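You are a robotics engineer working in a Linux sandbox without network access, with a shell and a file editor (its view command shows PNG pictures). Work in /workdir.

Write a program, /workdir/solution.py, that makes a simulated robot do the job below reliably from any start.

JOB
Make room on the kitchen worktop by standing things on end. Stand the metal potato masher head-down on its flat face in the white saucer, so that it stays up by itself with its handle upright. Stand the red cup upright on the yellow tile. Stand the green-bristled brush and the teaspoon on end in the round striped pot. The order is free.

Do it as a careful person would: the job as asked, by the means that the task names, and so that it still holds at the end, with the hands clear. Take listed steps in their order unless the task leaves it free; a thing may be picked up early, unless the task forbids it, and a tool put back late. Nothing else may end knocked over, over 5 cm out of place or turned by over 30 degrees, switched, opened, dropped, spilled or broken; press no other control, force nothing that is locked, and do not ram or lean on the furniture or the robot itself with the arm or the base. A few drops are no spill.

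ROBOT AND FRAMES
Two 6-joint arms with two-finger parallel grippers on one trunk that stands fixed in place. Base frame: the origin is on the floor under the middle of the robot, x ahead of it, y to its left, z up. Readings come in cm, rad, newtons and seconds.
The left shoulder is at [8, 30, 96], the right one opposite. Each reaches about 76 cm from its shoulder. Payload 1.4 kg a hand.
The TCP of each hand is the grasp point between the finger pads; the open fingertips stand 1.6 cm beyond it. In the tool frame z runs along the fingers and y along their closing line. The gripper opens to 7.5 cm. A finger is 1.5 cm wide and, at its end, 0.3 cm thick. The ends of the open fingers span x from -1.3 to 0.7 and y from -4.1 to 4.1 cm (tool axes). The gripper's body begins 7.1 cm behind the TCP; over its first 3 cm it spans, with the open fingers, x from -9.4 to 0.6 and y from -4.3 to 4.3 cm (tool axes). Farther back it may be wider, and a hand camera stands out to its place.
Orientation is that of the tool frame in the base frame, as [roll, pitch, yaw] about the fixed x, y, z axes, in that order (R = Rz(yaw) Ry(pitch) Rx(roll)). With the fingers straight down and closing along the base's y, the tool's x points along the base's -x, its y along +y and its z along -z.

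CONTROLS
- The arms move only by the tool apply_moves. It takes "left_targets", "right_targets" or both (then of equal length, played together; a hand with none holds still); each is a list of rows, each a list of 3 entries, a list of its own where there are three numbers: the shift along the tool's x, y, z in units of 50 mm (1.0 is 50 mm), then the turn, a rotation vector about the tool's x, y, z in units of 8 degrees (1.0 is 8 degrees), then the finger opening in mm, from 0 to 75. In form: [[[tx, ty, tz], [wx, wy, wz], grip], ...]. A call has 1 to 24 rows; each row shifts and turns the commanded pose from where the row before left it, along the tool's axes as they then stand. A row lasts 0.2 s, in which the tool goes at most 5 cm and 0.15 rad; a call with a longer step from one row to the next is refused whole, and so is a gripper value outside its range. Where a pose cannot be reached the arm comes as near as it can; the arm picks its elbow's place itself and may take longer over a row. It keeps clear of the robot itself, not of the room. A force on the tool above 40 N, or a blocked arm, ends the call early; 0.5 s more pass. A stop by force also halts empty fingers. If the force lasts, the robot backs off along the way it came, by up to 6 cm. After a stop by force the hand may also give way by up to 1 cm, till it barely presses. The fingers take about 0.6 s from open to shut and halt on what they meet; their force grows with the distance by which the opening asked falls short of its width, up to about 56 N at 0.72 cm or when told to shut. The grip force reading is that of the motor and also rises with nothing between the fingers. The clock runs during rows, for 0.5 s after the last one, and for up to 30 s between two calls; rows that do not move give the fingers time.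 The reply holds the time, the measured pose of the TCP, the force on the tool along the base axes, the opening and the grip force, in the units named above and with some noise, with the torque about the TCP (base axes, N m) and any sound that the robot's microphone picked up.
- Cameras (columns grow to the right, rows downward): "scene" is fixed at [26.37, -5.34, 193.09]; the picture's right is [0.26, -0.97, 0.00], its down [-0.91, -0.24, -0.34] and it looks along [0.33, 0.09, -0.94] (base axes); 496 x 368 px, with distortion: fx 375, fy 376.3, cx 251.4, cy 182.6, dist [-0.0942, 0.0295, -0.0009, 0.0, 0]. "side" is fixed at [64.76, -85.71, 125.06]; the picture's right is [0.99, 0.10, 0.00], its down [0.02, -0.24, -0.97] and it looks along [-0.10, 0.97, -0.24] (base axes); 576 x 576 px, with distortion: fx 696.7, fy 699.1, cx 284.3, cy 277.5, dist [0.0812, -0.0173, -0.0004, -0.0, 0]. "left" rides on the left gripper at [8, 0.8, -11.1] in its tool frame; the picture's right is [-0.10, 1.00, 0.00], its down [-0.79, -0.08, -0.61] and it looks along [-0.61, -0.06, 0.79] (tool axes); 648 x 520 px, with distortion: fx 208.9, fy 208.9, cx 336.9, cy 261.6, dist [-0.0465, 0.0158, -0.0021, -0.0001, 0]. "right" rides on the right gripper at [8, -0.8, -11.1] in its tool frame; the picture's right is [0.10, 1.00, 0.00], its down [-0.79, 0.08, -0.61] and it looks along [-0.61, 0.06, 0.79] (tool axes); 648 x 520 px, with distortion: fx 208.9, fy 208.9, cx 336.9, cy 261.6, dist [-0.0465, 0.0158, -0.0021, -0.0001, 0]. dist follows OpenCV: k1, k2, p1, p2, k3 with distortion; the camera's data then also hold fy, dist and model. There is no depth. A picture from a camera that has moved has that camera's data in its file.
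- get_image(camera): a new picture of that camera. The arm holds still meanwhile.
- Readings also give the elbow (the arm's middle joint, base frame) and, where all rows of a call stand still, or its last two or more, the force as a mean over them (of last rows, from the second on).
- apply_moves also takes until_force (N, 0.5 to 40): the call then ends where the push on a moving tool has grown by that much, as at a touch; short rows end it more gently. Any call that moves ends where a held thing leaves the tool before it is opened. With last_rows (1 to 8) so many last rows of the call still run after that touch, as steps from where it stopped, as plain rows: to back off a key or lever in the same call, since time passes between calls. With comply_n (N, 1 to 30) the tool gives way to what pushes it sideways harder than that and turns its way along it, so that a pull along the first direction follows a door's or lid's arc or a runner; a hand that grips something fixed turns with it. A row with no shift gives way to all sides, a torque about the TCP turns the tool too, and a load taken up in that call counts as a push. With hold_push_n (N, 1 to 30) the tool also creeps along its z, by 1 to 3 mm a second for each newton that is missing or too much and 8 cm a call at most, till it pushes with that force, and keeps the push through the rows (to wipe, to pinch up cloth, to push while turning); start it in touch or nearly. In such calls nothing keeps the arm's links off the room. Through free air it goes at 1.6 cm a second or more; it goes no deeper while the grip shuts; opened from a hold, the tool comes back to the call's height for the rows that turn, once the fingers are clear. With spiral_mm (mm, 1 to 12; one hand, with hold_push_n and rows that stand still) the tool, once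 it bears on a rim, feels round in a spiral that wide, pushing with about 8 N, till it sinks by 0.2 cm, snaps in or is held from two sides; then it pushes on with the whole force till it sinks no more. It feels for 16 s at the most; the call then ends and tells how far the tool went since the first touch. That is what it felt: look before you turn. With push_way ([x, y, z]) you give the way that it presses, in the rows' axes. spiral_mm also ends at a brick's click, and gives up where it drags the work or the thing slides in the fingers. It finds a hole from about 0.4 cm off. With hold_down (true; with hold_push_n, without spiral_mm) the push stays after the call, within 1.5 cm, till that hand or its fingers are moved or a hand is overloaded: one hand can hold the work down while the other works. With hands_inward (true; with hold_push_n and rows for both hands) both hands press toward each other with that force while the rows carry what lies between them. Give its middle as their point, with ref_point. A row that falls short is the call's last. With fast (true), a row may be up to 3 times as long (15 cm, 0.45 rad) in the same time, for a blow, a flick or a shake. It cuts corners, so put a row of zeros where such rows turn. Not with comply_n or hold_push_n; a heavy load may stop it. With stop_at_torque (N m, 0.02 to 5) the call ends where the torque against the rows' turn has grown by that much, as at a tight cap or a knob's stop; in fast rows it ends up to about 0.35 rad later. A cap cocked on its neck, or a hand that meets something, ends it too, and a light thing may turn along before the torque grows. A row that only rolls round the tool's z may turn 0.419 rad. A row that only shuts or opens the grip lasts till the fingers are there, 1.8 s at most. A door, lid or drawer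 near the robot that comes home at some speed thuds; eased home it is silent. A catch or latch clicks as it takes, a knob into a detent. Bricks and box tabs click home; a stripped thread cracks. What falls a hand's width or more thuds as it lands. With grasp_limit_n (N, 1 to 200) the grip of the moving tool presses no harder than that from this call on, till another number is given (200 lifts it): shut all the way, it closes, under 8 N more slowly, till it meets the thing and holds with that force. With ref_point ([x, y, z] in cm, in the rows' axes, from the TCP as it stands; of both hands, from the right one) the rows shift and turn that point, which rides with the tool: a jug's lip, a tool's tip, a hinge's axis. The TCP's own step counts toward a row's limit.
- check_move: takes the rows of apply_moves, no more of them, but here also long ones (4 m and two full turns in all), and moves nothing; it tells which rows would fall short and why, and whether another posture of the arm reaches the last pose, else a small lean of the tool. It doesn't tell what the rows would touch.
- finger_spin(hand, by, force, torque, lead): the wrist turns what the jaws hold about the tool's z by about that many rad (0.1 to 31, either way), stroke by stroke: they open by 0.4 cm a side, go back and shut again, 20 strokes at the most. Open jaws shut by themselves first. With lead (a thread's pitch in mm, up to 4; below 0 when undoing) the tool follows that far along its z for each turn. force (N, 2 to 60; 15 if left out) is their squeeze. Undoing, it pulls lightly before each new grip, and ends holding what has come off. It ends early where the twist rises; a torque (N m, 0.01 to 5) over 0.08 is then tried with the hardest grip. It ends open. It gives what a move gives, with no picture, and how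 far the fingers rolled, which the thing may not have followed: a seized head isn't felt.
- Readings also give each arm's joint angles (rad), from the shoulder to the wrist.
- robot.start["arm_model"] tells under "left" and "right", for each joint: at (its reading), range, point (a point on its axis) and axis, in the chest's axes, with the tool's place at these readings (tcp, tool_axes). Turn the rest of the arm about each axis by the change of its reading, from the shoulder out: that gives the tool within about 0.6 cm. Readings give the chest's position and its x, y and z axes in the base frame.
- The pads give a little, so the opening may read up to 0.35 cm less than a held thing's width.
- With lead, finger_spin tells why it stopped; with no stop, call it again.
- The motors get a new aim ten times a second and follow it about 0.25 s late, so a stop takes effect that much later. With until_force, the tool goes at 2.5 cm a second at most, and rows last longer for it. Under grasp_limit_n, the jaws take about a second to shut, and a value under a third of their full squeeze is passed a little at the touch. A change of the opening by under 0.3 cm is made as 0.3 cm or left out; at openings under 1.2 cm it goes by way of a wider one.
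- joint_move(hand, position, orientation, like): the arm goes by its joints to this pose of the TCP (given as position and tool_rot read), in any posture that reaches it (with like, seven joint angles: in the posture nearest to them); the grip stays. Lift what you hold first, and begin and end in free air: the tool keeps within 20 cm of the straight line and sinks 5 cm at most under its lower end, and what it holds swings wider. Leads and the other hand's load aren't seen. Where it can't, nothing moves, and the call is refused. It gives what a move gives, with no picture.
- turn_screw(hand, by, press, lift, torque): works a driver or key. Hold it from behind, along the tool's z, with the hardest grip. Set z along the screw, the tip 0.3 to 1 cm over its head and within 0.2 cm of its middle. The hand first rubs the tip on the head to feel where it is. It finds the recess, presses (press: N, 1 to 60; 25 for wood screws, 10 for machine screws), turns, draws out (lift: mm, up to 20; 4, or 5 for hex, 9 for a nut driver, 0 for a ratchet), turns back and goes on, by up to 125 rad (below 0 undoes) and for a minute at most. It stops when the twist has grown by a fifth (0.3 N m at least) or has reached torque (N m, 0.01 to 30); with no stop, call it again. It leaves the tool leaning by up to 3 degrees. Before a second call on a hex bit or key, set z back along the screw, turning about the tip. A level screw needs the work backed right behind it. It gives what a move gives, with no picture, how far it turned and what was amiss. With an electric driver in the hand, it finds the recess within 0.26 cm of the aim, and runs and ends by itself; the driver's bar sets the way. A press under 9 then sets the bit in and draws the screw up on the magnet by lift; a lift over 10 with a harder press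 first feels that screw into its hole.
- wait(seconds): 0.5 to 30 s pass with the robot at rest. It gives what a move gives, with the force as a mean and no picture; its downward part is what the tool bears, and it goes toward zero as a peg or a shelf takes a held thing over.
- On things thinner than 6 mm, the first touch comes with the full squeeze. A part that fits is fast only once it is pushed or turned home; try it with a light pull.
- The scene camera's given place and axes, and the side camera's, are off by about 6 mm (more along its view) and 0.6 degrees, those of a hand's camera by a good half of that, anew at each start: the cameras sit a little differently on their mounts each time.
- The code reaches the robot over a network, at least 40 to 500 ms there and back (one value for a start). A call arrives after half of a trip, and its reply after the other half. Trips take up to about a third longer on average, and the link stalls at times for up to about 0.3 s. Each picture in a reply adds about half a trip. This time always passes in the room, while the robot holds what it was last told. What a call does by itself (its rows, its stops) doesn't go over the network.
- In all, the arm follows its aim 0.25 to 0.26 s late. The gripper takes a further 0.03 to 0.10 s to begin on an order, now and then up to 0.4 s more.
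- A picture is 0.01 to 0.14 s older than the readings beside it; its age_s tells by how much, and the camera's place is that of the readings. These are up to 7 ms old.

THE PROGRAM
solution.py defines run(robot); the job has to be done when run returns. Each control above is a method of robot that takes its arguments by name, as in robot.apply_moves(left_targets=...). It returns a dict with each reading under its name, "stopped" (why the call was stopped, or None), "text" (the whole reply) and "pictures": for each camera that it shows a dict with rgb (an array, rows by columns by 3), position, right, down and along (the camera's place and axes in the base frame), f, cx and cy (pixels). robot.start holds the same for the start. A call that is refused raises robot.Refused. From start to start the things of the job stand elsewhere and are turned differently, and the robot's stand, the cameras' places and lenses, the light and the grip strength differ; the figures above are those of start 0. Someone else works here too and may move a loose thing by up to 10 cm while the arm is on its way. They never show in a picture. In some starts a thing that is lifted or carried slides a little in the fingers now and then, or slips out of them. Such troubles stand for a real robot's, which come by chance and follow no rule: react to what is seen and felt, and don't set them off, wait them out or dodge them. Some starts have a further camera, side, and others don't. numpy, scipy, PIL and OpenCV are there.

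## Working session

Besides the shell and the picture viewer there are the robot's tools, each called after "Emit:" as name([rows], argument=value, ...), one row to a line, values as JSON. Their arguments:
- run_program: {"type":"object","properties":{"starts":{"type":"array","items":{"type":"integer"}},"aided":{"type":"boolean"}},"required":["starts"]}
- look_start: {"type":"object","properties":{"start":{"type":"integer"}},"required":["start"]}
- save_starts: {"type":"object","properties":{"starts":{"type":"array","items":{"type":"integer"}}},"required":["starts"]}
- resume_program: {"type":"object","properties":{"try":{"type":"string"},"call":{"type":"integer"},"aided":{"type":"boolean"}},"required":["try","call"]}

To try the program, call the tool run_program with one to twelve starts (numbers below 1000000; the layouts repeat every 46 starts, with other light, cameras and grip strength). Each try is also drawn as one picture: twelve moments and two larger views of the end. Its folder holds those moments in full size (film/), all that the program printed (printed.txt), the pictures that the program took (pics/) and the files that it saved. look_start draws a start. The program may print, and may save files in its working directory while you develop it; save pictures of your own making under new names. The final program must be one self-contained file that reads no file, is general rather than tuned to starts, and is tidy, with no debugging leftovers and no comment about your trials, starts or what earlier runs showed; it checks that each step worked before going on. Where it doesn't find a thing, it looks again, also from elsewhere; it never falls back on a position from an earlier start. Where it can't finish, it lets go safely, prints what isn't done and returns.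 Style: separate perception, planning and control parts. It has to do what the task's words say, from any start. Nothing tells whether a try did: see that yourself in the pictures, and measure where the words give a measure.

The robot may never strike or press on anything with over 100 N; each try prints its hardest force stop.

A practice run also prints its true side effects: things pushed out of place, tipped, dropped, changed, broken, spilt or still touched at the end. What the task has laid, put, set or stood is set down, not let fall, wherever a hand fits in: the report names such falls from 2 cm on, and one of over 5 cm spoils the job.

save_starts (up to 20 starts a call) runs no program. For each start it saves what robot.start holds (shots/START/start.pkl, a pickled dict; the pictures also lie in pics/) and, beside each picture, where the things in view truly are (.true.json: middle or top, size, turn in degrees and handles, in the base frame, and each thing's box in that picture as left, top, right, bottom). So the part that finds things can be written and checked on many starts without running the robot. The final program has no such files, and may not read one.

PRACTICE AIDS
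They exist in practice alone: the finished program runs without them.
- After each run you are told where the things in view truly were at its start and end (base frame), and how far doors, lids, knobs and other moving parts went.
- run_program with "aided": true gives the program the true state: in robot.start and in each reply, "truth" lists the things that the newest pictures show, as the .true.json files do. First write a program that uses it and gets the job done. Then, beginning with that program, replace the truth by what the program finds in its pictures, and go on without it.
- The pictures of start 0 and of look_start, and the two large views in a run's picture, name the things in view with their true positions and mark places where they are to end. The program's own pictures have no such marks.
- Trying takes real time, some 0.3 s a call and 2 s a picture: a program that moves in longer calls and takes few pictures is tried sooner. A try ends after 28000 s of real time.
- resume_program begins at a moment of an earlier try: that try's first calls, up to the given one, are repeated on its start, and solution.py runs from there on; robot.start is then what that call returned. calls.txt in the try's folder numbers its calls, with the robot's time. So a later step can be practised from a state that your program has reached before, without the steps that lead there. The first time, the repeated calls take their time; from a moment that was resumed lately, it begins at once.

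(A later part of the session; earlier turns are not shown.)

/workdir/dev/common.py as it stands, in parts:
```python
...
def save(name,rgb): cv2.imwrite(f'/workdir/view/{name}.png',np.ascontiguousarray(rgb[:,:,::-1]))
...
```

Emit:
run_program(starts=[2116,2117,2123,2138,2139,2160,2173,2196], aided=false)

```text
start 2116: the program ran to its end; ended at 413 s after 249 calls; force stops 0; side effects: none; picture: runs/029_start2116/film.png
truly, at the start (base frame, cm): potato masher middle [62.0, -7.8, 104.5], turned 0.0 degrees; dishwasher tablet saucer middle [75.0, 13.0, 91.8], turned -90.0 degrees; coffee cup middle [43.4, -25.0, 94.0], turned 106.0 degrees; tile trivet middle [71.6, -21.7, 91.6], turned 136.0 degrees; pastry brush middle [48.6, 17.7, 91.6], turned 10.0 degrees; striped pot middle [47.8, -11.6, 96.9], turned -90.0 degrees; teaspoon middle [50.7, 5.2, 91.7], turned 171.0 degrees; oven temperature dial middle [34.5, 37.1, 80.6], turned to 0.0 degrees (shut 0.0, open 260.0); dishwasher start button middle [38.0, -30.1, 77.1], slid to -0.0 (shut 0.0, open 0.2); hob front left knob middle [50.3, 29.6, 93.0], turned to 0.0 degrees (shut 0.0, open 160.0); dishwasher power button middle [38.0, 3.9, 77.1], slid to -0.0 (shut 0.0, open 0.2); dishwasher program dial middle [37.1, -2.1, 77.7], turned to 0.0 degrees (shut 0.0, open 240.0); hob back left knob middle [62.3, 29.6, 93.0], turned to 0.0 degrees (shut 0.0, open 160.0); oven mode dial middle [34.5, 71.1, 80.6], turned to 0.0 degrees (shut 0.0, open 270.0); hob back right knob middle [74.3, 29.6, 93.0], turned to 0.0 degrees (shut 0.0, open 160.0); oven door middle [37.4, 54.1, 52.0], turned to -0.0 degrees (shut 0.0, open 88.0)
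truly, at the end (base frame, cm): potato masher middle [75.1, 13.0, 105.0], turned -4.0 degrees; dishwasher tablet saucer middle [75.0, 13.0, 91.8], turned -90.0 degrees; coffee cup middle [72.3, -19.6, 95.2], turned 63.0 degrees; tile trivet middle [71.6, -21.7, 91.6], turned 136.0 degrees; pastry brush middle [49.7, -12.4, 101.3], turned -27.0 degrees; striped pot middle [47.8, -11.6, 96.9], turned -90.0 degrees; teaspoon middle [49.4, -10.6, 98.1], turned -79.0 degrees; hob front left knob middle [50.3, 29.6, 93.0], turned to 0.0 degrees (shut 0.0, open 160.0); oven temperature dial middle [34.5, 37.1, 80.6], turned to 0.0 degrees (shut 0.0, open 260.0); oven mode dial middle [34.5, 71.1, 80.6], turned to 0.0 degrees (shut 0.0, open 270.0); hob back left knob middle [62.3, 29.6, 93.0], turned to 0.0 degrees (shut 0.0, open 160.0)
truly, parts that move: oven temperature dial turns from 0 (shut) to 260 (open) degrees: 0 at the start, 0 to 0 on the way, 0 at the end; dishwasher start button slides from 0 (shut) to 2 (open) mm: -0 at the start, -0 to -0 on the way, -0 at the end; hob front left knob turns from 0 (shut) to 160 (open) degrees: 0 at the start, 0 to 0 on the way, 0 at the end; dishwasher power button slides from 0 (shut) to 2 (open) mm: -0 at the start, -0 to -0 on the way, -0 at the end; dishwasher program dial turns from 0 (shut) to 240 (open) degrees: 0 at the start, 0 to 0 on the way, 0 at the end; hob back left knob turns from 0 (shut) to 160 (open) degrees: 0 at the start, 0 to 0 on the way, 0 at the end; oven mode dial turns from 0 (shut) to 270 (open) degrees: 0 at the start, 0 to 0 on the way, 0 at the end; hob back right knob turns from 0 (shut) to 160 (open) degrees: 0 at the start, 0 to 0 on the way, 0 at the end
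Setback: the left arm was stopped: stopped in row 3 (left hand): the held thing left the tool; the commanded pose is now the measured one.
All four things stand in their places.

start 2117: the program ran to its end; ended at 315 s after 193 calls; force stops 0; side effects: none; picture: runs/029_start2117/film.png
truly, at the start (base frame, cm): potato masher middle [62.0, 7.2, 104.5], turned 0.0 degrees; dishwasher tablet saucer middle [75.0, 28.0, 91.8], turned -90.0 degrees; coffee cup middle [53.2, -15.6, 94.0], turned -173.0 degrees; tile trivet middle [74.1, 6.0, 91.6], turned 87.0 degrees; pastry brush middle [51.0, 22.0, 91.6], turned -90.0 degrees; striped pot middle [47.8, 3.4, 96.9], turned -90.0 degrees; teaspoon middle [44.6, 22.0, 91.7], turned 82.0 degrees; dishwasher power button middle [38.0, 18.9, 77.1], slid to -0.0 (shut 0.0, open 0.2); dishwasher start button middle [38.0, -15.1, 77.1], slid to -0.0 (shut 0.0, open 0.2); dishwasher program dial middle [37.1, 12.9, 77.7], turned to 0.0 degrees (shut 0.0, open 240.0); oven temperature dial middle [34.5, 52.1, 80.6], turned to 0.0 degrees (shut 0.0, open 260.0); hob front left knob middle [50.3, 44.6, 93.0], turned to 0.0 degrees (shut 0.0, open 160.0); hob back left knob middle [62.3, 44.6, 93.0], turned to 0.0 degrees (shut 0.0, open 160.0)
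truly, at the end (base frame, cm): potato masher middle [75.2, 28.2, 105.0], turned -4.0 degrees; dishwasher tablet saucer middle [75.0, 28.0, 91.8], turned -90.0 degrees; coffee cup middle [71.6, 4.7, 95.2], turned -158.0 degrees; tile trivet middle [74.1, 6.0, 91.6], turned 87.0 degrees; pastry brush middle [47.1, 2.6, 101.7], turned -8.0 degrees; striped pot middle [47.8, 3.4, 96.9], turned -90.0 degrees; teaspoon middle [49.5, 3.2, 98.3], turned -157.0 degrees; hob front left knob middle [50.3, 44.6, 93.0], turned to 0.0 degrees (shut 0.0, open 160.0); kettle lid middle [17.2, -75.2, 112.5], turned to -0.0 degrees (shut 0.0, open 82.0); kettle middle [18.7, -72.8, 102.4], turned 60.0 degrees; oven temperature dial middle [34.5, 52.1, 80.6], turned to 0.0 degrees (shut 0.0, open 260.0); kettle switch middle [28.2, -75.6, 94.8], turned to 0.0 degrees (shut 0.0, open 14.0); kettle base middle [17.1, -75.6, 92.1], turned 60.0 degrees; hob back left knob middle [62.3, 44.6, 93.0], turned to 0.0 degrees (shut 0.0, open 160.0)
truly, parts that move: dishwasher power button slides from 0 (shut) to 2 (open) mm: -0 at the start, -0 to -0 on the way, -0 at the end; dishwasher start button slides from 0 (shut) to 2 (open) mm: -0 at the start, -0 to -0 on the way, -0 at the end; dishwasher program dial turns from 0 (shut) to 240 (open) degrees: 0 at the start, 0 to 0 on the way, 0 at the end; oven temperature dial turns from 0 (shut) to 260 (open) degrees: 0 at the start, 0 to 0 on the way, 0 at the end; hob front left knob turns from 0 (shut) to 160 (open) degrees: 0 at the start, 0 to 0 on the way, 0 at the end; hob back left knob turns from 0 (shut) to 160 (open) degrees: 0 at the start, 0 to 0 on the way, 0 at the end; kettle lid turns from 0 (shut) to 82 (open) degrees: -0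 at the start, -0 to -0 on the way, -0 at the end; kettle switch turns from 0 (shut) to 14 (open) degrees: 0 at the start, 0 to 0 on the way, 0 at the end
All four things stand in their places.

start 2123: the program ran to its end; ended at 355 s after 223 calls; force stops 0; side effects: none; picture: runs/029_start2123/film.png
truly, at the start (base frame, cm): potato masher middle [62.0, -2.8, 104.5], turned 0.0 degrees; dishwasher tablet saucer middle [75.0, 18.0, 91.8], turned -90.0 degrees; coffee cup middle [49.1, -20.7, 94.0], turned -116.0 degrees; tile trivet middle [66.5, -15.3, 91.6], turned 43.0 degrees; pastry brush middle [59.4, 12.4, 91.6], turned -70.0 degrees; striped pot middle [47.8, -6.6, 96.9], turned -90.0 degrees; teaspoon middle [45.6, 6.6, 91.7], turned -146.0 degrees; dishwasher start button middle [38.0, -25.1, 77.1], slid to -0.0 (shut 0.0, open 0.2); oven temperature dial middle [34.5, 42.1, 80.6], turned to 0.0 degrees (shut 0.0, open 260.0); hob front left knob middle [50.3, 34.6, 93.0], turned to 0.0 degrees (shut 0.0, open 160.0); dishwasher power button middle [38.0, 8.9, 77.1], slid to -0.0 (shut 0.0, open 0.2); dishwasher program dial middle [37.1, 2.9, 77.7], turned to 0.0 degrees (shut 0.0, open 240.0); hob back left knob middle [62.3, 34.6, 93.0], turned to 0.0 degrees (shut 0.0, open 160.0); hob back right knob middle [74.3, 34.6, 93.0], turned to 0.0 degrees (shut 0.0, open 160.0)
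truly, at the end (base frame, cm): potato masher middle [74.8, 17.9, 105.0], turned -4.0 degrees; dishwasher tablet saucer middle [75.0, 18.0, 91.8], turned -90.0 degrees; coffee cup middle [65.4, -16.7, 95.2], turned -138.0 degrees; tile trivet middle [66.5, -15.3, 91.6], turned 43.0 degrees; pastry brush middle [47.0, -6.4, 101.7], turned -32.0 degrees; striped pot middle [47.8, -6.6, 96.9], turned -90.0 degrees; teaspoon middle [48.2, -8.4, 98.3], turned 62.0 degrees; hob front left knob middle [50.3, 34.6, 93.0], turned to 0.0 degrees (shut 0.0, open 160.0); oven temperature dial middle [34.5, 42.1, 80.6], turned to 0.0 degrees (shut 0.0, open 260.0); kettle lid middle [17.2, -85.2, 112.5], turned to -0.0 degrees (shut 0.0, open 82.0); kettle middle [18.7, -82.8, 102.4], turned 60.0 degrees; hob back left knob middle [62.3, 34.6, 93.0], turned to 0.0 degrees (shut 0.0, open 160.0); kettle switch middle [28.2, -85.6, 94.8], turned to 0.0 degrees (shut 0.0, open 14.0); oven mode dial middle [34.5, 76.1, 80.6], turned to 0.0 degrees (shut 0.0, open 270.0)
truly, parts that move: dishwasher start button slides from 0 (shut) to 2 (open) mm: -0 at the start, -0 to -0 on the way, -0 at the end; oven temperature dial turns from 0 (shut) to 260 (open) degrees: 0 at the start, 0 to 0 on the way, 0 at the end; hob front left knob turns from 0 (shut) to 160 (open) degrees: 0 at the start, 0 to 0 on the way, 0 at the end; dishwasher power button slides from 0 (shut) to 2 (open) mm: -0 at the start, -0 to -0 on the way, -0 at the end; dishwasher program dial turns from 0 (shut) to 240 (open) degrees: 0 at the start, 0 to 0 on the way, 0 at the end; hob back left knob turns from 0 (shut) to 160 (open) degrees: 0 at the start, 0 to 0 on the way, 0 at the end; hob back right knob turns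 from 0 (shut) to 160 (open) degrees: 0 at the start, 0 to 0 on the way, 0 at the end; oven mode dial turns from 0 (shut) to 270 (open) degrees: 0 at the start, 0 to 0 on the way, 0 at the end
All four things stand in their places.

start 2138: the program ran to its end; ended at 369 s after 218 calls; force stops 0; side effects: none; picture: runs/029_start2138/film.png
truly, at the start (base frame, cm): potato masher middle [62.0, 2.2, 104.5], turned 0.0 degrees; dishwasher tablet saucer middle [75.0, 23.0, 91.8], turned -90.0 degrees; coffee cup middle [45.4, -23.6, 94.0], turned -91.0 degrees; tile trivet middle [69.5, -12.2, 91.6], turned -79.0 degrees; pastry brush middle [62.1, 17.0, 91.6], turned -107.0 degrees; striped pot middle [47.8, -1.6, 96.9], turned -90.0 degrees; teaspoon middle [39.0, 14.1, 91.7], turned 88.0 degrees; dishwasher start button middle [38.0, -20.1, 77.1], slid to -0.0 (shut 0.0, open 0.2); oven temperature dial middle [34.5, 47.1, 80.6], turned to 0.0 degrees (shut 0.0, open 260.0); dishwasher power button middle [38.0, 13.9, 77.1], slid to -0.0 (shut 0.0, open 0.2); hob front left knob middle [50.3, 39.6, 93.0], turned to 0.0 degrees (shut 0.0, open 160.0); dishwasher program dial middle [37.1, 7.9, 77.7], turned to 0.0 degrees (shut 0.0, open 240.0); hob back left knob middle [62.3, 39.6, 93.0], turned to 0.0 degrees (shut 0.0, open 160.0); hob back right knob middle [74.3, 39.6, 93.0], turned to 0.0 degrees (shut 0.0, open 160.0)
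truly, at the end (base frame, cm): potato masher middle [75.0, 22.8, 105.0], turned -5.0 degrees; dishwasher tablet saucer middle [75.0, 23.0, 91.8], turned -90.0 degrees; coffee cup middle [71.5, -12.7, 95.2], turned -39.0 degrees; tile trivet middle [69.5, -12.2, 91.6], turned -79.0 degrees; pastry brush middle [47.1, -2.5, 101.7], turned 7.0 degrees; striped pot middle [47.8, -1.6, 96.9], turned -90.0 degrees; teaspoon middle [45.9, -1.9, 98.3], turned -23.0 degrees; hob front left knob middle [50.3, 39.6, 93.0], turned to 0.0 degrees (shut 0.0, open 160.0); oven temperature dial middle [34.5, 47.1, 80.6], turned to 0.0 degrees (shut 0.0, open 260.0); kettle lid middle [17.2, -80.2, 112.5], turned to -0.0 degrees (shut 0.0, open 82.0); kettle middle [18.7, -77.8, 102.4], turned 60.0 degrees; hob back left knob middle [62.3, 39.6, 93.0], turned to 0.0 degrees (shut 0.0, open 160.0); kettle switch middle [28.2, -80.6, 94.8], turned to 0.0 degrees (shut 0.0, open 14.0); kettle base middle [17.1, -80.6, 92.1], turned 60.0 degrees
truly, parts that move: dishwasher start button slides from 0 (shut) to 2 (open) mm: -0 at the start, -0 to -0 on the way, -0 at the end; oven temperature dial turns from 0 (shut) to 260 (open) degrees: 0 at the start, 0 to 0 on the way, 0 at the end; dishwasher power button slides from 0 (shut) to 2 (open) mm: -0 at the start, -0 to -0 on the way, -0 at the end; hob front left knob turns from 0 (shut) to 160 (open) degrees: 0 at the start, 0 to 0 on the way, 0 at the end; dishwasher program dial turns from 0 (shut) to 240 (open) degrees: 0 at the start, 0 to 0 on the way, 0 at the end; hob back left knob turns from 0 (shut) to 160 (open) degrees: 0 at the start, 0 to 0 on the way, 0 at the end; hob back right knob turns from 0 (shut) to 160 (open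) degrees: 0 at the start, 0 to 0 on the way, 0 at the end; kettle lid turns from 0 (shut) to 82 (open) degrees: -0 at the start, -0 to -0 on the way, -0 at the end
Setback: the left arm was stopped: stopped in row 7 (left hand): the held thing left the tool; the commanded pose is now the measured one.
All four things stand in their places.

start 2139: the program ran to its end; ended at 407 s after 235 calls; force stops 0; side effects: none; picture: runs/029_start2139/film.png
truly, at the start (base frame, cm): potato masher middle [62.0, 2.2, 104.5], turned 0.0 degrees; dishwasher tablet saucer middle [75.0, 23.0, 91.8], turned -90.0 degrees; coffee cup middle [44.8, -23.8, 94.0], turned -80.0 degrees; tile trivet middle [64.2, -16.5, 91.6], turned -28.0 degrees; pastry brush middle [61.3, 16.7, 91.6], turned -100.0 degrees; striped pot middle [47.8, -1.6, 96.9], turned -90.0 degrees; teaspoon middle [38.8, 14.2, 91.7], turned 86.0 degrees; oven temperature dial middle [34.5, 47.1, 80.6], turned to 0.0 degrees (shut 0.0, open 260.0); dishwasher power button middle [38.0, 13.9, 77.1], slid to -0.0 (shut 0.0, open 0.2); hob front left knob middle [50.3, 39.6, 93.0], turned to 0.0 degrees (shut 0.0, open 160.0); dishwasher program dial middle [37.1, 7.9, 77.7], turned to 0.0 degrees (shut 0.0, open 240.0); hob back left knob middle [62.3, 39.6, 93.0], turned to 0.0 degrees (shut 0.0, open 160.0); hob back right knob middle [74.3, 39.6, 93.0], turned to 0.0 degrees (shut 0.0, open 160.0)
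truly, at the end (base frame, cm): potato masher middle [74.9, 23.0, 105.0], turned -4.0 degrees; dishwasher tablet saucer middle [75.0, 23.0, 91.8], turned -90.0 degrees; coffee cup middle [63.7, -18.4, 95.2], turned -112.0 degrees; tile trivet middle [64.2, -16.5, 91.6], turned -28.0 degrees; pastry brush middle [46.9, -1.6, 101.7], turned -34.0 degrees; striped pot middle [47.8, -1.6, 96.9], turned -90.0 degrees; teaspoon middle [49.7, -0.9, 98.3], turned 179.0 degrees; hob front left knob middle [50.3, 39.6, 93.0], turned to 0.0 degrees (shut 0.0, open 160.0); oven temperature dial middle [34.5, 47.1, 80.6], turned to 0.0 degrees (shut 0.0, open 260.0); kettle lid middle [17.2, -80.2, 112.5], turned to -0.0 degrees (shut 0.0, open 82.0); kettle middle [18.7, -77.8, 102.4], turned 60.0 degrees; kettle switch middle [28.2, -80.6, 94.8], turned to 0.0 degrees (shut 0.0, open 14.0); hob back left knob middle [62.3, 39.6, 93.0], turned to 0.0 degrees (shut 0.0, open 160.0); kettle base middle [17.1, -80.6, 92.1], turned 60.0 degrees
truly, parts that move: oven temperature dial turns from 0 (shut) to 260 (open) degrees: 0 at the start, 0 to 0 on the way, 0 at the end; dishwasher power button slides from 0 (shut) to 2 (open) mm: -0 at the start, -0 to -0 on the way, -0 at the end; hob front left knob turns from 0 (shut) to 160 (open) degrees: 0 at the start, 0 to 0 on the way, 0 at the end; dishwasher program dial turns from 0 (shut) to 240 (open) degrees: 0 at the start, 0 to 0 on the way, 0 at the end; hob back left knob turns from 0 (shut) to 160 (open) degrees: 0 at the start, 0 to 0 on the way, 0 at the end; hob back right knob turns from 0 (shut) to 160 (open) degrees: 0 at the start, 0 to 0 on the way, 0 at the end; kettle lid turns from 0 (shut) to 82 (open) degrees: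 -0 at the start, -0 to -0 on the way, -0 at the end; kettle switch turns from 0 (shut) to 14 (open) degrees: 0 at the start, 0 to 0 on the way, 0 at the end
Setback: the fingers did not close on the brush.
Setback: the left arm was stopped: stopped in row 10 (left hand): the held thing left the tool; the commanded pose is now the measured one.
All four things stand in their places.

start 2160: the program ran to its end; ended at 379 s after 218 calls; force stops 0; side effects: none; picture: runs/029_start2160/film.png
truly, at the start (base frame, cm): potato masher middle [62.0, -7.8, 104.5], turned 0.0 degrees; dishwasher tablet saucer middle [75.0, 13.0, 91.8], turned -90.0 degrees; coffee cup middle [50.7, -32.7, 94.0], turned -116.0 degrees; tile trivet middle [73.9, -7.6, 91.6], turned 93.0 degrees; pastry brush middle [58.8, 5.8, 91.6], turned -51.0 degrees; striped pot middle [47.8, -11.6, 96.9], turned -90.0 degrees; teaspoon middle [42.6, 17.0, 91.7], turned -56.0 degrees; oven temperature dial middle [34.5, 37.1, 80.6], turned to 0.0 degrees (shut 0.0, open 260.0); dishwasher start button middle [38.0, -30.1, 77.1], slid to -0.0 (shut 0.0, open 0.2); hob front left knob middle [50.3, 29.6, 93.0], turned to 0.0 degrees (shut 0.0, open 160.0); dishwasher power button middle [38.0, 3.9, 77.1], slid to -0.0 (shut 0.0, open 0.2); dishwasher program dial middle [37.1, -2.1, 77.7], turned to 0.0 degrees (shut 0.0, open 240.0); hob back left knob middle [62.3, 29.6, 93.0], turned to 0.0 degrees (shut 0.0, open 160.0); hob back right knob middle [74.3, 29.6, 93.0], turned to 0.0 degrees (shut 0.0, open 160.0); oven door middle [37.4, 54.1, 52.0], turned to -0.0 degrees (shut 0.0, open 88.0)
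truly, at the end (base frame, cm): potato masher middle [75.4, 12.8, 105.0], turned -12.0 degrees; dishwasher tablet saucer middle [75.0, 13.0, 91.8], turned -90.0 degrees; coffee cup middle [72.7, -9.5, 95.2], turned -111.0 degrees; tile trivet middle [73.9, -7.6, 91.6], turned 93.0 degrees; pastry brush middle [48.6, -13.1, 101.0], turned -57.0 degrees; striped pot middle [47.8, -11.6, 96.9], turned -90.0 degrees; teaspoon middle [49.6, -12.2, 98.3], turned 142.0 degrees; hob front left knob middle [50.3, 29.6, 93.0], turned to 0.0 degrees (shut 0.0, open 160.0); hob back left knob middle [62.3, 29.6, 93.0], turned to 0.0 degrees (shut 0.0, open 160.0); kettle lid middle [17.2, -90.2, 112.5], turned to -0.0 degrees (shut 0.0, open 82.0); kettle middle [18.7, -87.8, 102.4], turned 60.0 degrees
truly, parts that move: oven temperature dial turns from 0 (shut) to 260 (open) degrees: 0 at the start, 0 to 0 on the way, 0 at the end; dishwasher start button slides from 0 (shut) to 2 (open) mm: -0 at the start, -0 to -0 on the way, -0 at the end; hob front left knob turns from 0 (shut) to 160 (open) degrees: 0 at the start, 0 to 0 on the way, 0 at the end; dishwasher power button slides from 0 (shut) to 2 (open) mm: -0 at the start, -0 to -0 on the way, -0 at the end; dishwasher program dial turns from 0 (shut) to 240 (open) degrees: 0 at the start, 0 to 0 on the way, 0 at the end; hob back left knob turns from 0 (shut) to 160 (open) degrees: 0 at the start, 0 to 0 on the way, 0 at the end; hob back right knob turns from 0 (shut) to 160 (open) degrees: 0 at the start, 0 to 0 on the way, 0 at the end; oven door turns from 0 (shut) to 88 (open) degrees: -0 at the start, -0 to -0 on the way, -0 at the end
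All four things stand in their places.

start 2173: the program ran to its end; ended at 381 s after 221 calls; force stops 0; side effects: none; picture: runs/029_start2173/film.png
truly, at the start (base frame, cm): potato masher middle [62.0, 2.2, 104.5], turned 0.0 degrees; dishwasher tablet saucer middle [75.0, 23.0, 91.8], turned -90.0 degrees; coffee cup middle [53.7, -22.5, 94.0], turned -149.0 degrees; tile trivet middle [67.3, -11.9, 91.6], turned 103.0 degrees; pastry brush middle [48.4, 24.1, 91.6], turned 5.0 degrees; striped pot middle [47.8, -1.6, 96.9], turned -90.0 degrees; teaspoon middle [45.1, 13.3, 91.7], turned 140.0 degrees; dishwasher start button middle [38.0, -20.1, 77.1], slid to -0.0 (shut 0.0, open 0.2); oven temperature dial middle [34.5, 47.1, 80.6], turned to 0.0 degrees (shut 0.0, open 260.0); dishwasher power button middle [38.0, 13.9, 77.1], slid to -0.0 (shut 0.0, open 0.2); hob front left knob middle [50.3, 39.6, 93.0], turned to 0.0 degrees (shut 0.0, open 160.0); dishwasher program dial middle [37.1, 7.9, 77.7], turned to 0.0 degrees (shut 0.0, open 240.0); hob back left knob middle [62.3, 39.6, 93.0], turned to 0.0 degrees (shut 0.0, open 160.0); hob back right knob middle [74.3, 39.6, 93.0], turned to 0.0 degrees (shut 0.0, open 160.0)
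truly, at the end (base frame, cm): potato masher middle [74.9, 22.5, 105.0], turned -5.0 degrees; dishwasher tablet saucer middle [75.0, 23.0, 91.8], turned -90.0 degrees; coffee cup middle [66.4, -13.3, 95.2], turned -136.0 degrees; tile trivet middle [67.3, -11.9, 91.6], turned 103.0 degrees; pastry brush middle [49.1, -2.5, 100.8], turned -35.0 degrees; striped pot middle [47.8, -1.6, 96.9], turned -90.0 degrees; teaspoon middle [49.6, -1.1, 98.3], turned 163.0 degrees; hob front left knob middle [50.3, 39.6, 93.0], turned to 0.0 degrees (shut 0.0, open 160.0); oven temperature dial middle [34.5, 47.1, 80.6], turned to 0.0 degrees (shut 0.0, open 260.0); kettle lid middle [17.2, -80.2, 112.5], turned to -0.0 degrees (shut 0.0, open 82.0); kettle middle [18.7, -77.8, 102.4], turned 60.0 degrees; kettle switch middle [28.2, -80.6, 94.8], turned to 0.0 degrees (shut 0.0, open 14.0); hob back left knob middle [62.3, 39.6, 93.0], turned to 0.0 degrees (shut 0.0, open 160.0); kettle base middle [17.1, -80.6, 92.1], turned 60.0 degrees
truly, parts that move: dishwasher start button slides from 0 (shut) to 2 (open) mm: -0 at the start, -0 to -0 on the way, -0 at the end; oven temperature dial turns from 0 (shut) to 260 (open) degrees: 0 at the start, 0 to 0 on the way, 0 at the end; dishwasher power button slides from 0 (shut) to 2 (open) mm: -0 at the start, -0 to -0 on the way, -0 at the end; hob front left knob turns from 0 (shut) to 160 (open) degrees: 0 at the start, 0 to 0 on the way, 0 at the end; dishwasher program dial turns from 0 (shut) to 240 (open) degrees: 0 at the start, 0 to 0 on the way, 0 at the end; hob back left knob turns from 0 (shut) to 160 (open) degrees: 0 at the start, 0 to 0 on the way, 0 at the end; hob back right knob turns from 0 (shut) to 160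 (open) degrees: 0 at the start, 0 to 0 on the way, 0 at the end; kettle lid turns from 0 (shut) to 82 (open) degrees: -0 at the start, -0 to -0 on the way, -0 at the end
All four things stand in their places.

start 2196: the program ran to its end; ended at 353 s after 214 calls; force stops 0; side effects: none; picture: runs/029_start2196/film.png
truly, at the start (base frame, cm): potato masher middle [57.0, -2.8, 104.5], turned 0.0 degrees; dishwasher tablet saucer middle [70.0, 18.0, 91.8], turned -90.0 degrees; coffee cup middle [40.5, -30.7, 94.0], turned -80.0 degrees; tile trivet middle [65.0, -13.9, 91.6], turned 96.0 degrees; pastry brush middle [53.5, 19.0, 91.6], turned 103.0 degrees; striped pot middle [42.8, -6.6, 96.9], turned -90.0 degrees; teaspoon middle [33.8, 19.6, 91.7], turned 98.0 degrees; hob front left knob middle [45.3, 34.6, 93.0], turned to 0.0 degrees (shut 0.0, open 160.0); oven temperature dial middle [29.5, 42.1, 80.6], turned to 0.0 degrees (shut 0.0, open 260.0); hob back left knob middle [57.3, 34.6, 93.0], turned to 0.0 degrees (shut 0.0, open 160.0); dishwasher power button middle [33.0, 8.9, 77.1], slid to -0.0 (shut 0.0, open 0.2); dishwasher start button middle [33.0, -25.1, 77.1], slid to -0.0 (shut 0.0, open 0.2); dishwasher program dial middle [32.1, 2.9, 77.7], turned to 0.0 degrees (shut 0.0, open 240.0); kettle middle [13.7, -82.8, 102.4], turned 60.0 degrees; kettle switch middle [23.2, -85.6, 94.8], turned to 0.0 degrees (shut 0.0, open 14.0); hob back right knob middle [69.3, 34.6, 93.0], turned to 0.0 degrees (shut 0.0, open 160.0)
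truly, at the end (base frame, cm): potato masher middle [70.2, 17.8, 105.0], turned 4.0 degrees; dishwasher tablet saucer middle [70.0, 18.0, 91.8], turned -90.0 degrees; coffee cup middle [65.5, -11.8, 95.2], turned 65.0 degrees; tile trivet middle [65.0, -13.9, 91.6], turned 96.0 degrees; pastry brush middle [42.0, -8.3, 101.6], turned -92.0 degrees; striped pot middle [42.8, -6.6, 96.9], turned -90.0 degrees; teaspoon middle [44.6, -5.9, 98.3], turned -177.0 degrees; hob front left knob middle [45.3, 34.6, 93.0], turned to 0.0 degrees (shut 0.0, open 160.0); oven temperature dial middle [29.5, 42.1, 80.6], turned to 0.0 degrees (shut 0.0, open 260.0); hob back left knob middle [57.3, 34.6, 93.0], turned to 0.0 degrees (shut 0.0, open 160.0); kettle lid middle [12.2, -85.2, 112.5], turned to -0.0 degrees (shut 0.0, open 82.0); kettle middle [13.7, -82.8, 102.4], turned 60.0 degrees; kettle switch middle [23.2, -85.6, 94.8], turned to 0.0 degrees (shut 0.0, open 14.0)
truly, parts that move: hob front left knob turns from 0 (shut) to 160 (open) degrees: 0 at the start, 0 to 0 on the way, 0 at the end; oven temperature dial turns from 0 (shut) to 260 (open) degrees: 0 at the start, 0 to 0 on the way, 0 at the end; hob back left knob turns from 0 (shut) to 160 (open) degrees: 0 at the start, 0 to 0 on the way, 0 at the end; dishwasher power button slides from 0 (shut) to 2 (open) mm: -0 at the start, -0 to -0 on the way, -0 at the end; dishwasher start button slides from 0 (shut) to 2 (open) mm: -0 at the start, -0 to -0 on the way, -0 at the end; dishwasher program dial turns from 0 (shut) to 240 (open) degrees: 0 at the start, 0 to 0 on the way, 0 at the end; kettle switch turns from 0 (shut) to 14 (open) degrees: 0 at the start, 0 to 0 on the way, 0 at the end; hob back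 right knob turns from 0 (shut) to 160 (open) degrees: 0 at the start, 0 to 0 on the way, 0 at the end
Setback: the right arm was stopped: stopped in row 7 (right hand): the held thing left the tool; the commanded pose is now the measured one.
All four things stand in their places.
```

```bash
cd /workdir && python3 - <<'EOF'
from PIL import Image, ImageDraw
import glob
runs=sorted(glob.glob('runs/027_*')+glob.glob('runs/029_*'))
W,H=450,330
im=Image.new('RGB',(W*4,H*4))
for i,r in enumerate(runs):
    p=Image.open(sorted(glob.glob(r+'/film/*.png'))[-1]).convert('RGB'); w,h=p.size
    p=p.crop((int(w*.30),int(h*.14),int(w*.78),int(h*.62))).resize((W,H),Image.LANCZOS)
    ImageDraw.Draw(p).text((4,4),r[-4:],fill=(0,0,255))
    im.paste(p,(i%4*W,i//4*H))
im.save('view/a.png'); print(w,h)
EOF
for r in runs/027_* runs/029_*; do cmp $r/solution.py solution.py; done; echo same
```

```text
640 400
same
```

View /workdir/view/a.png

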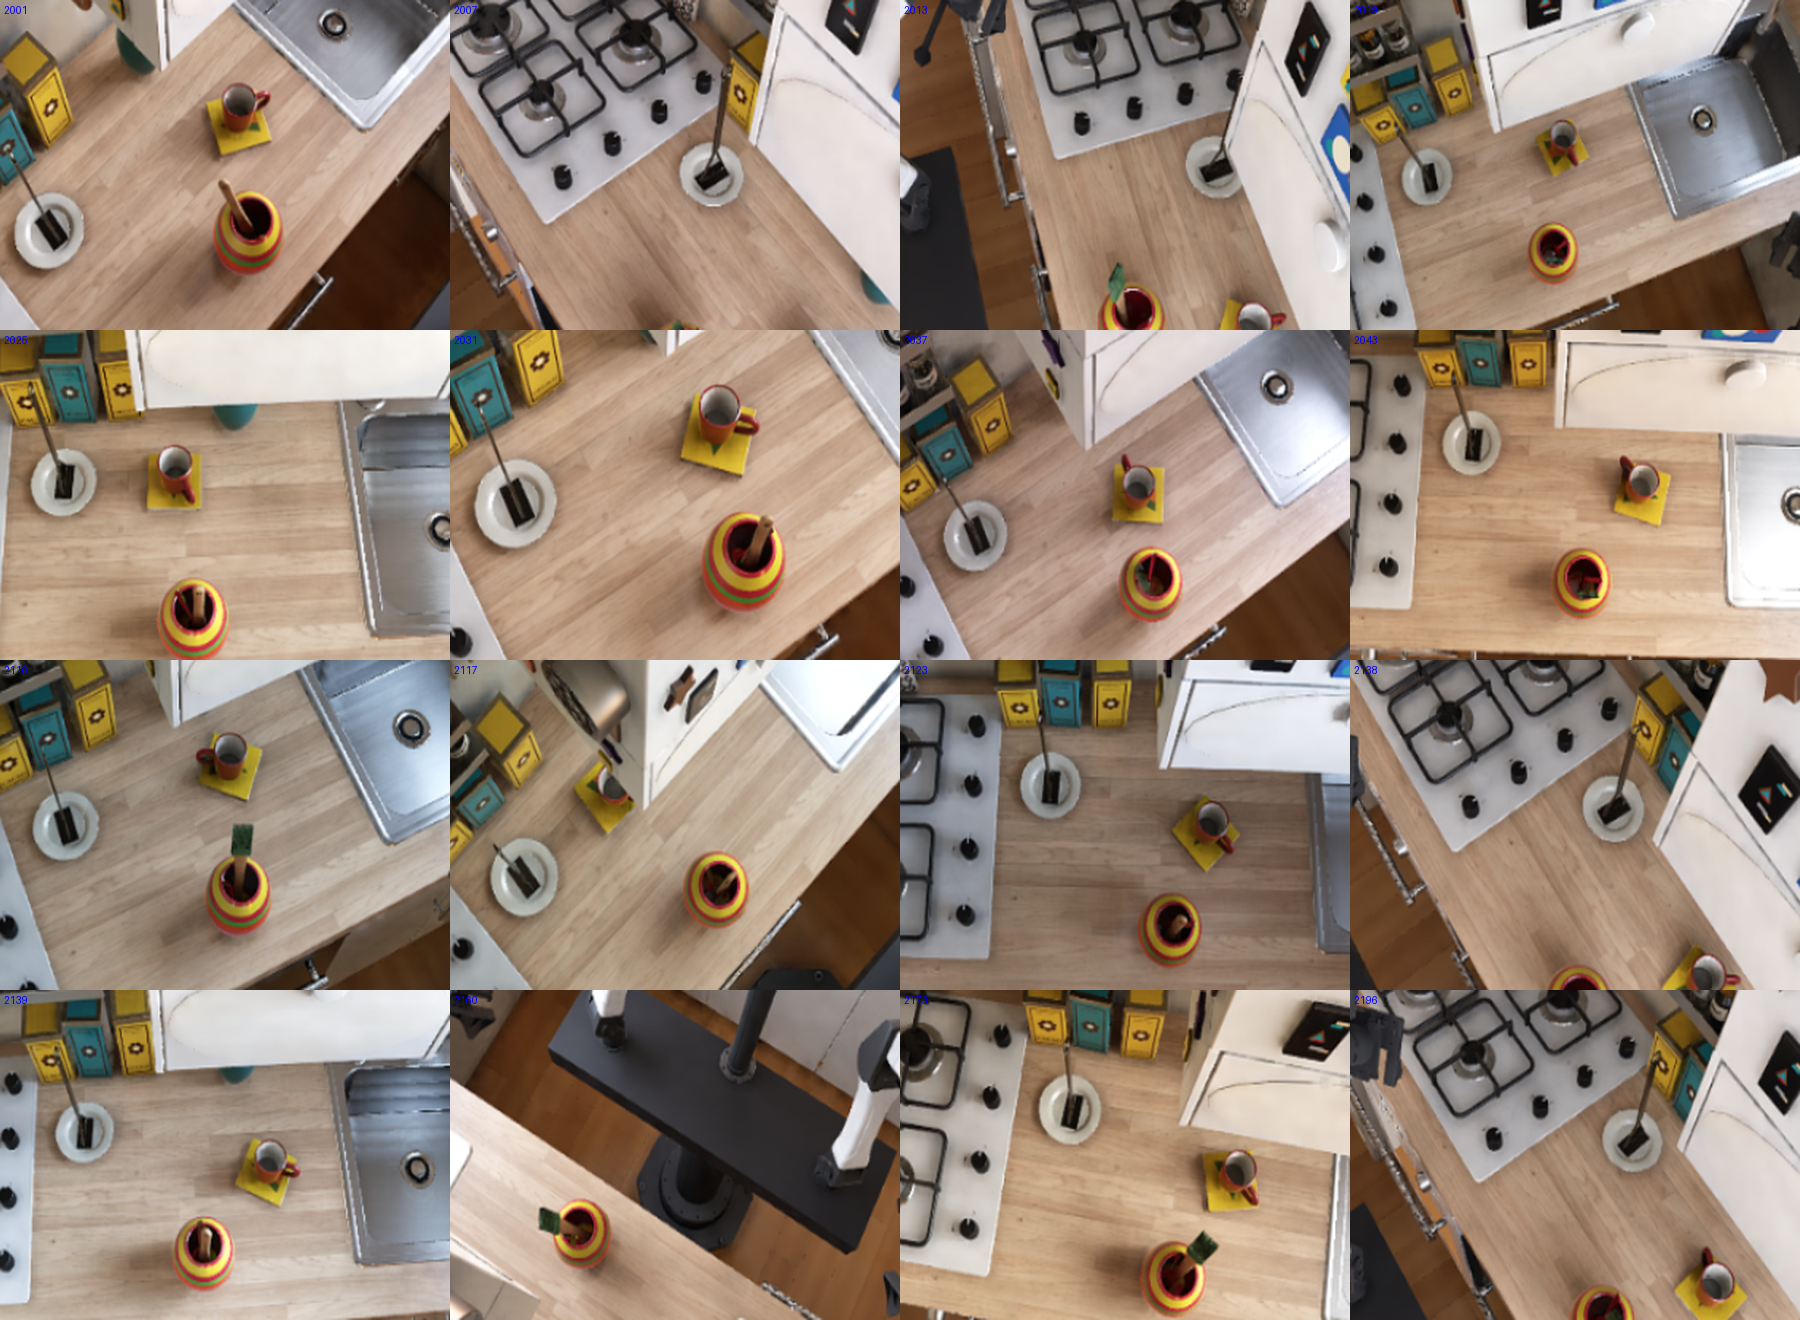

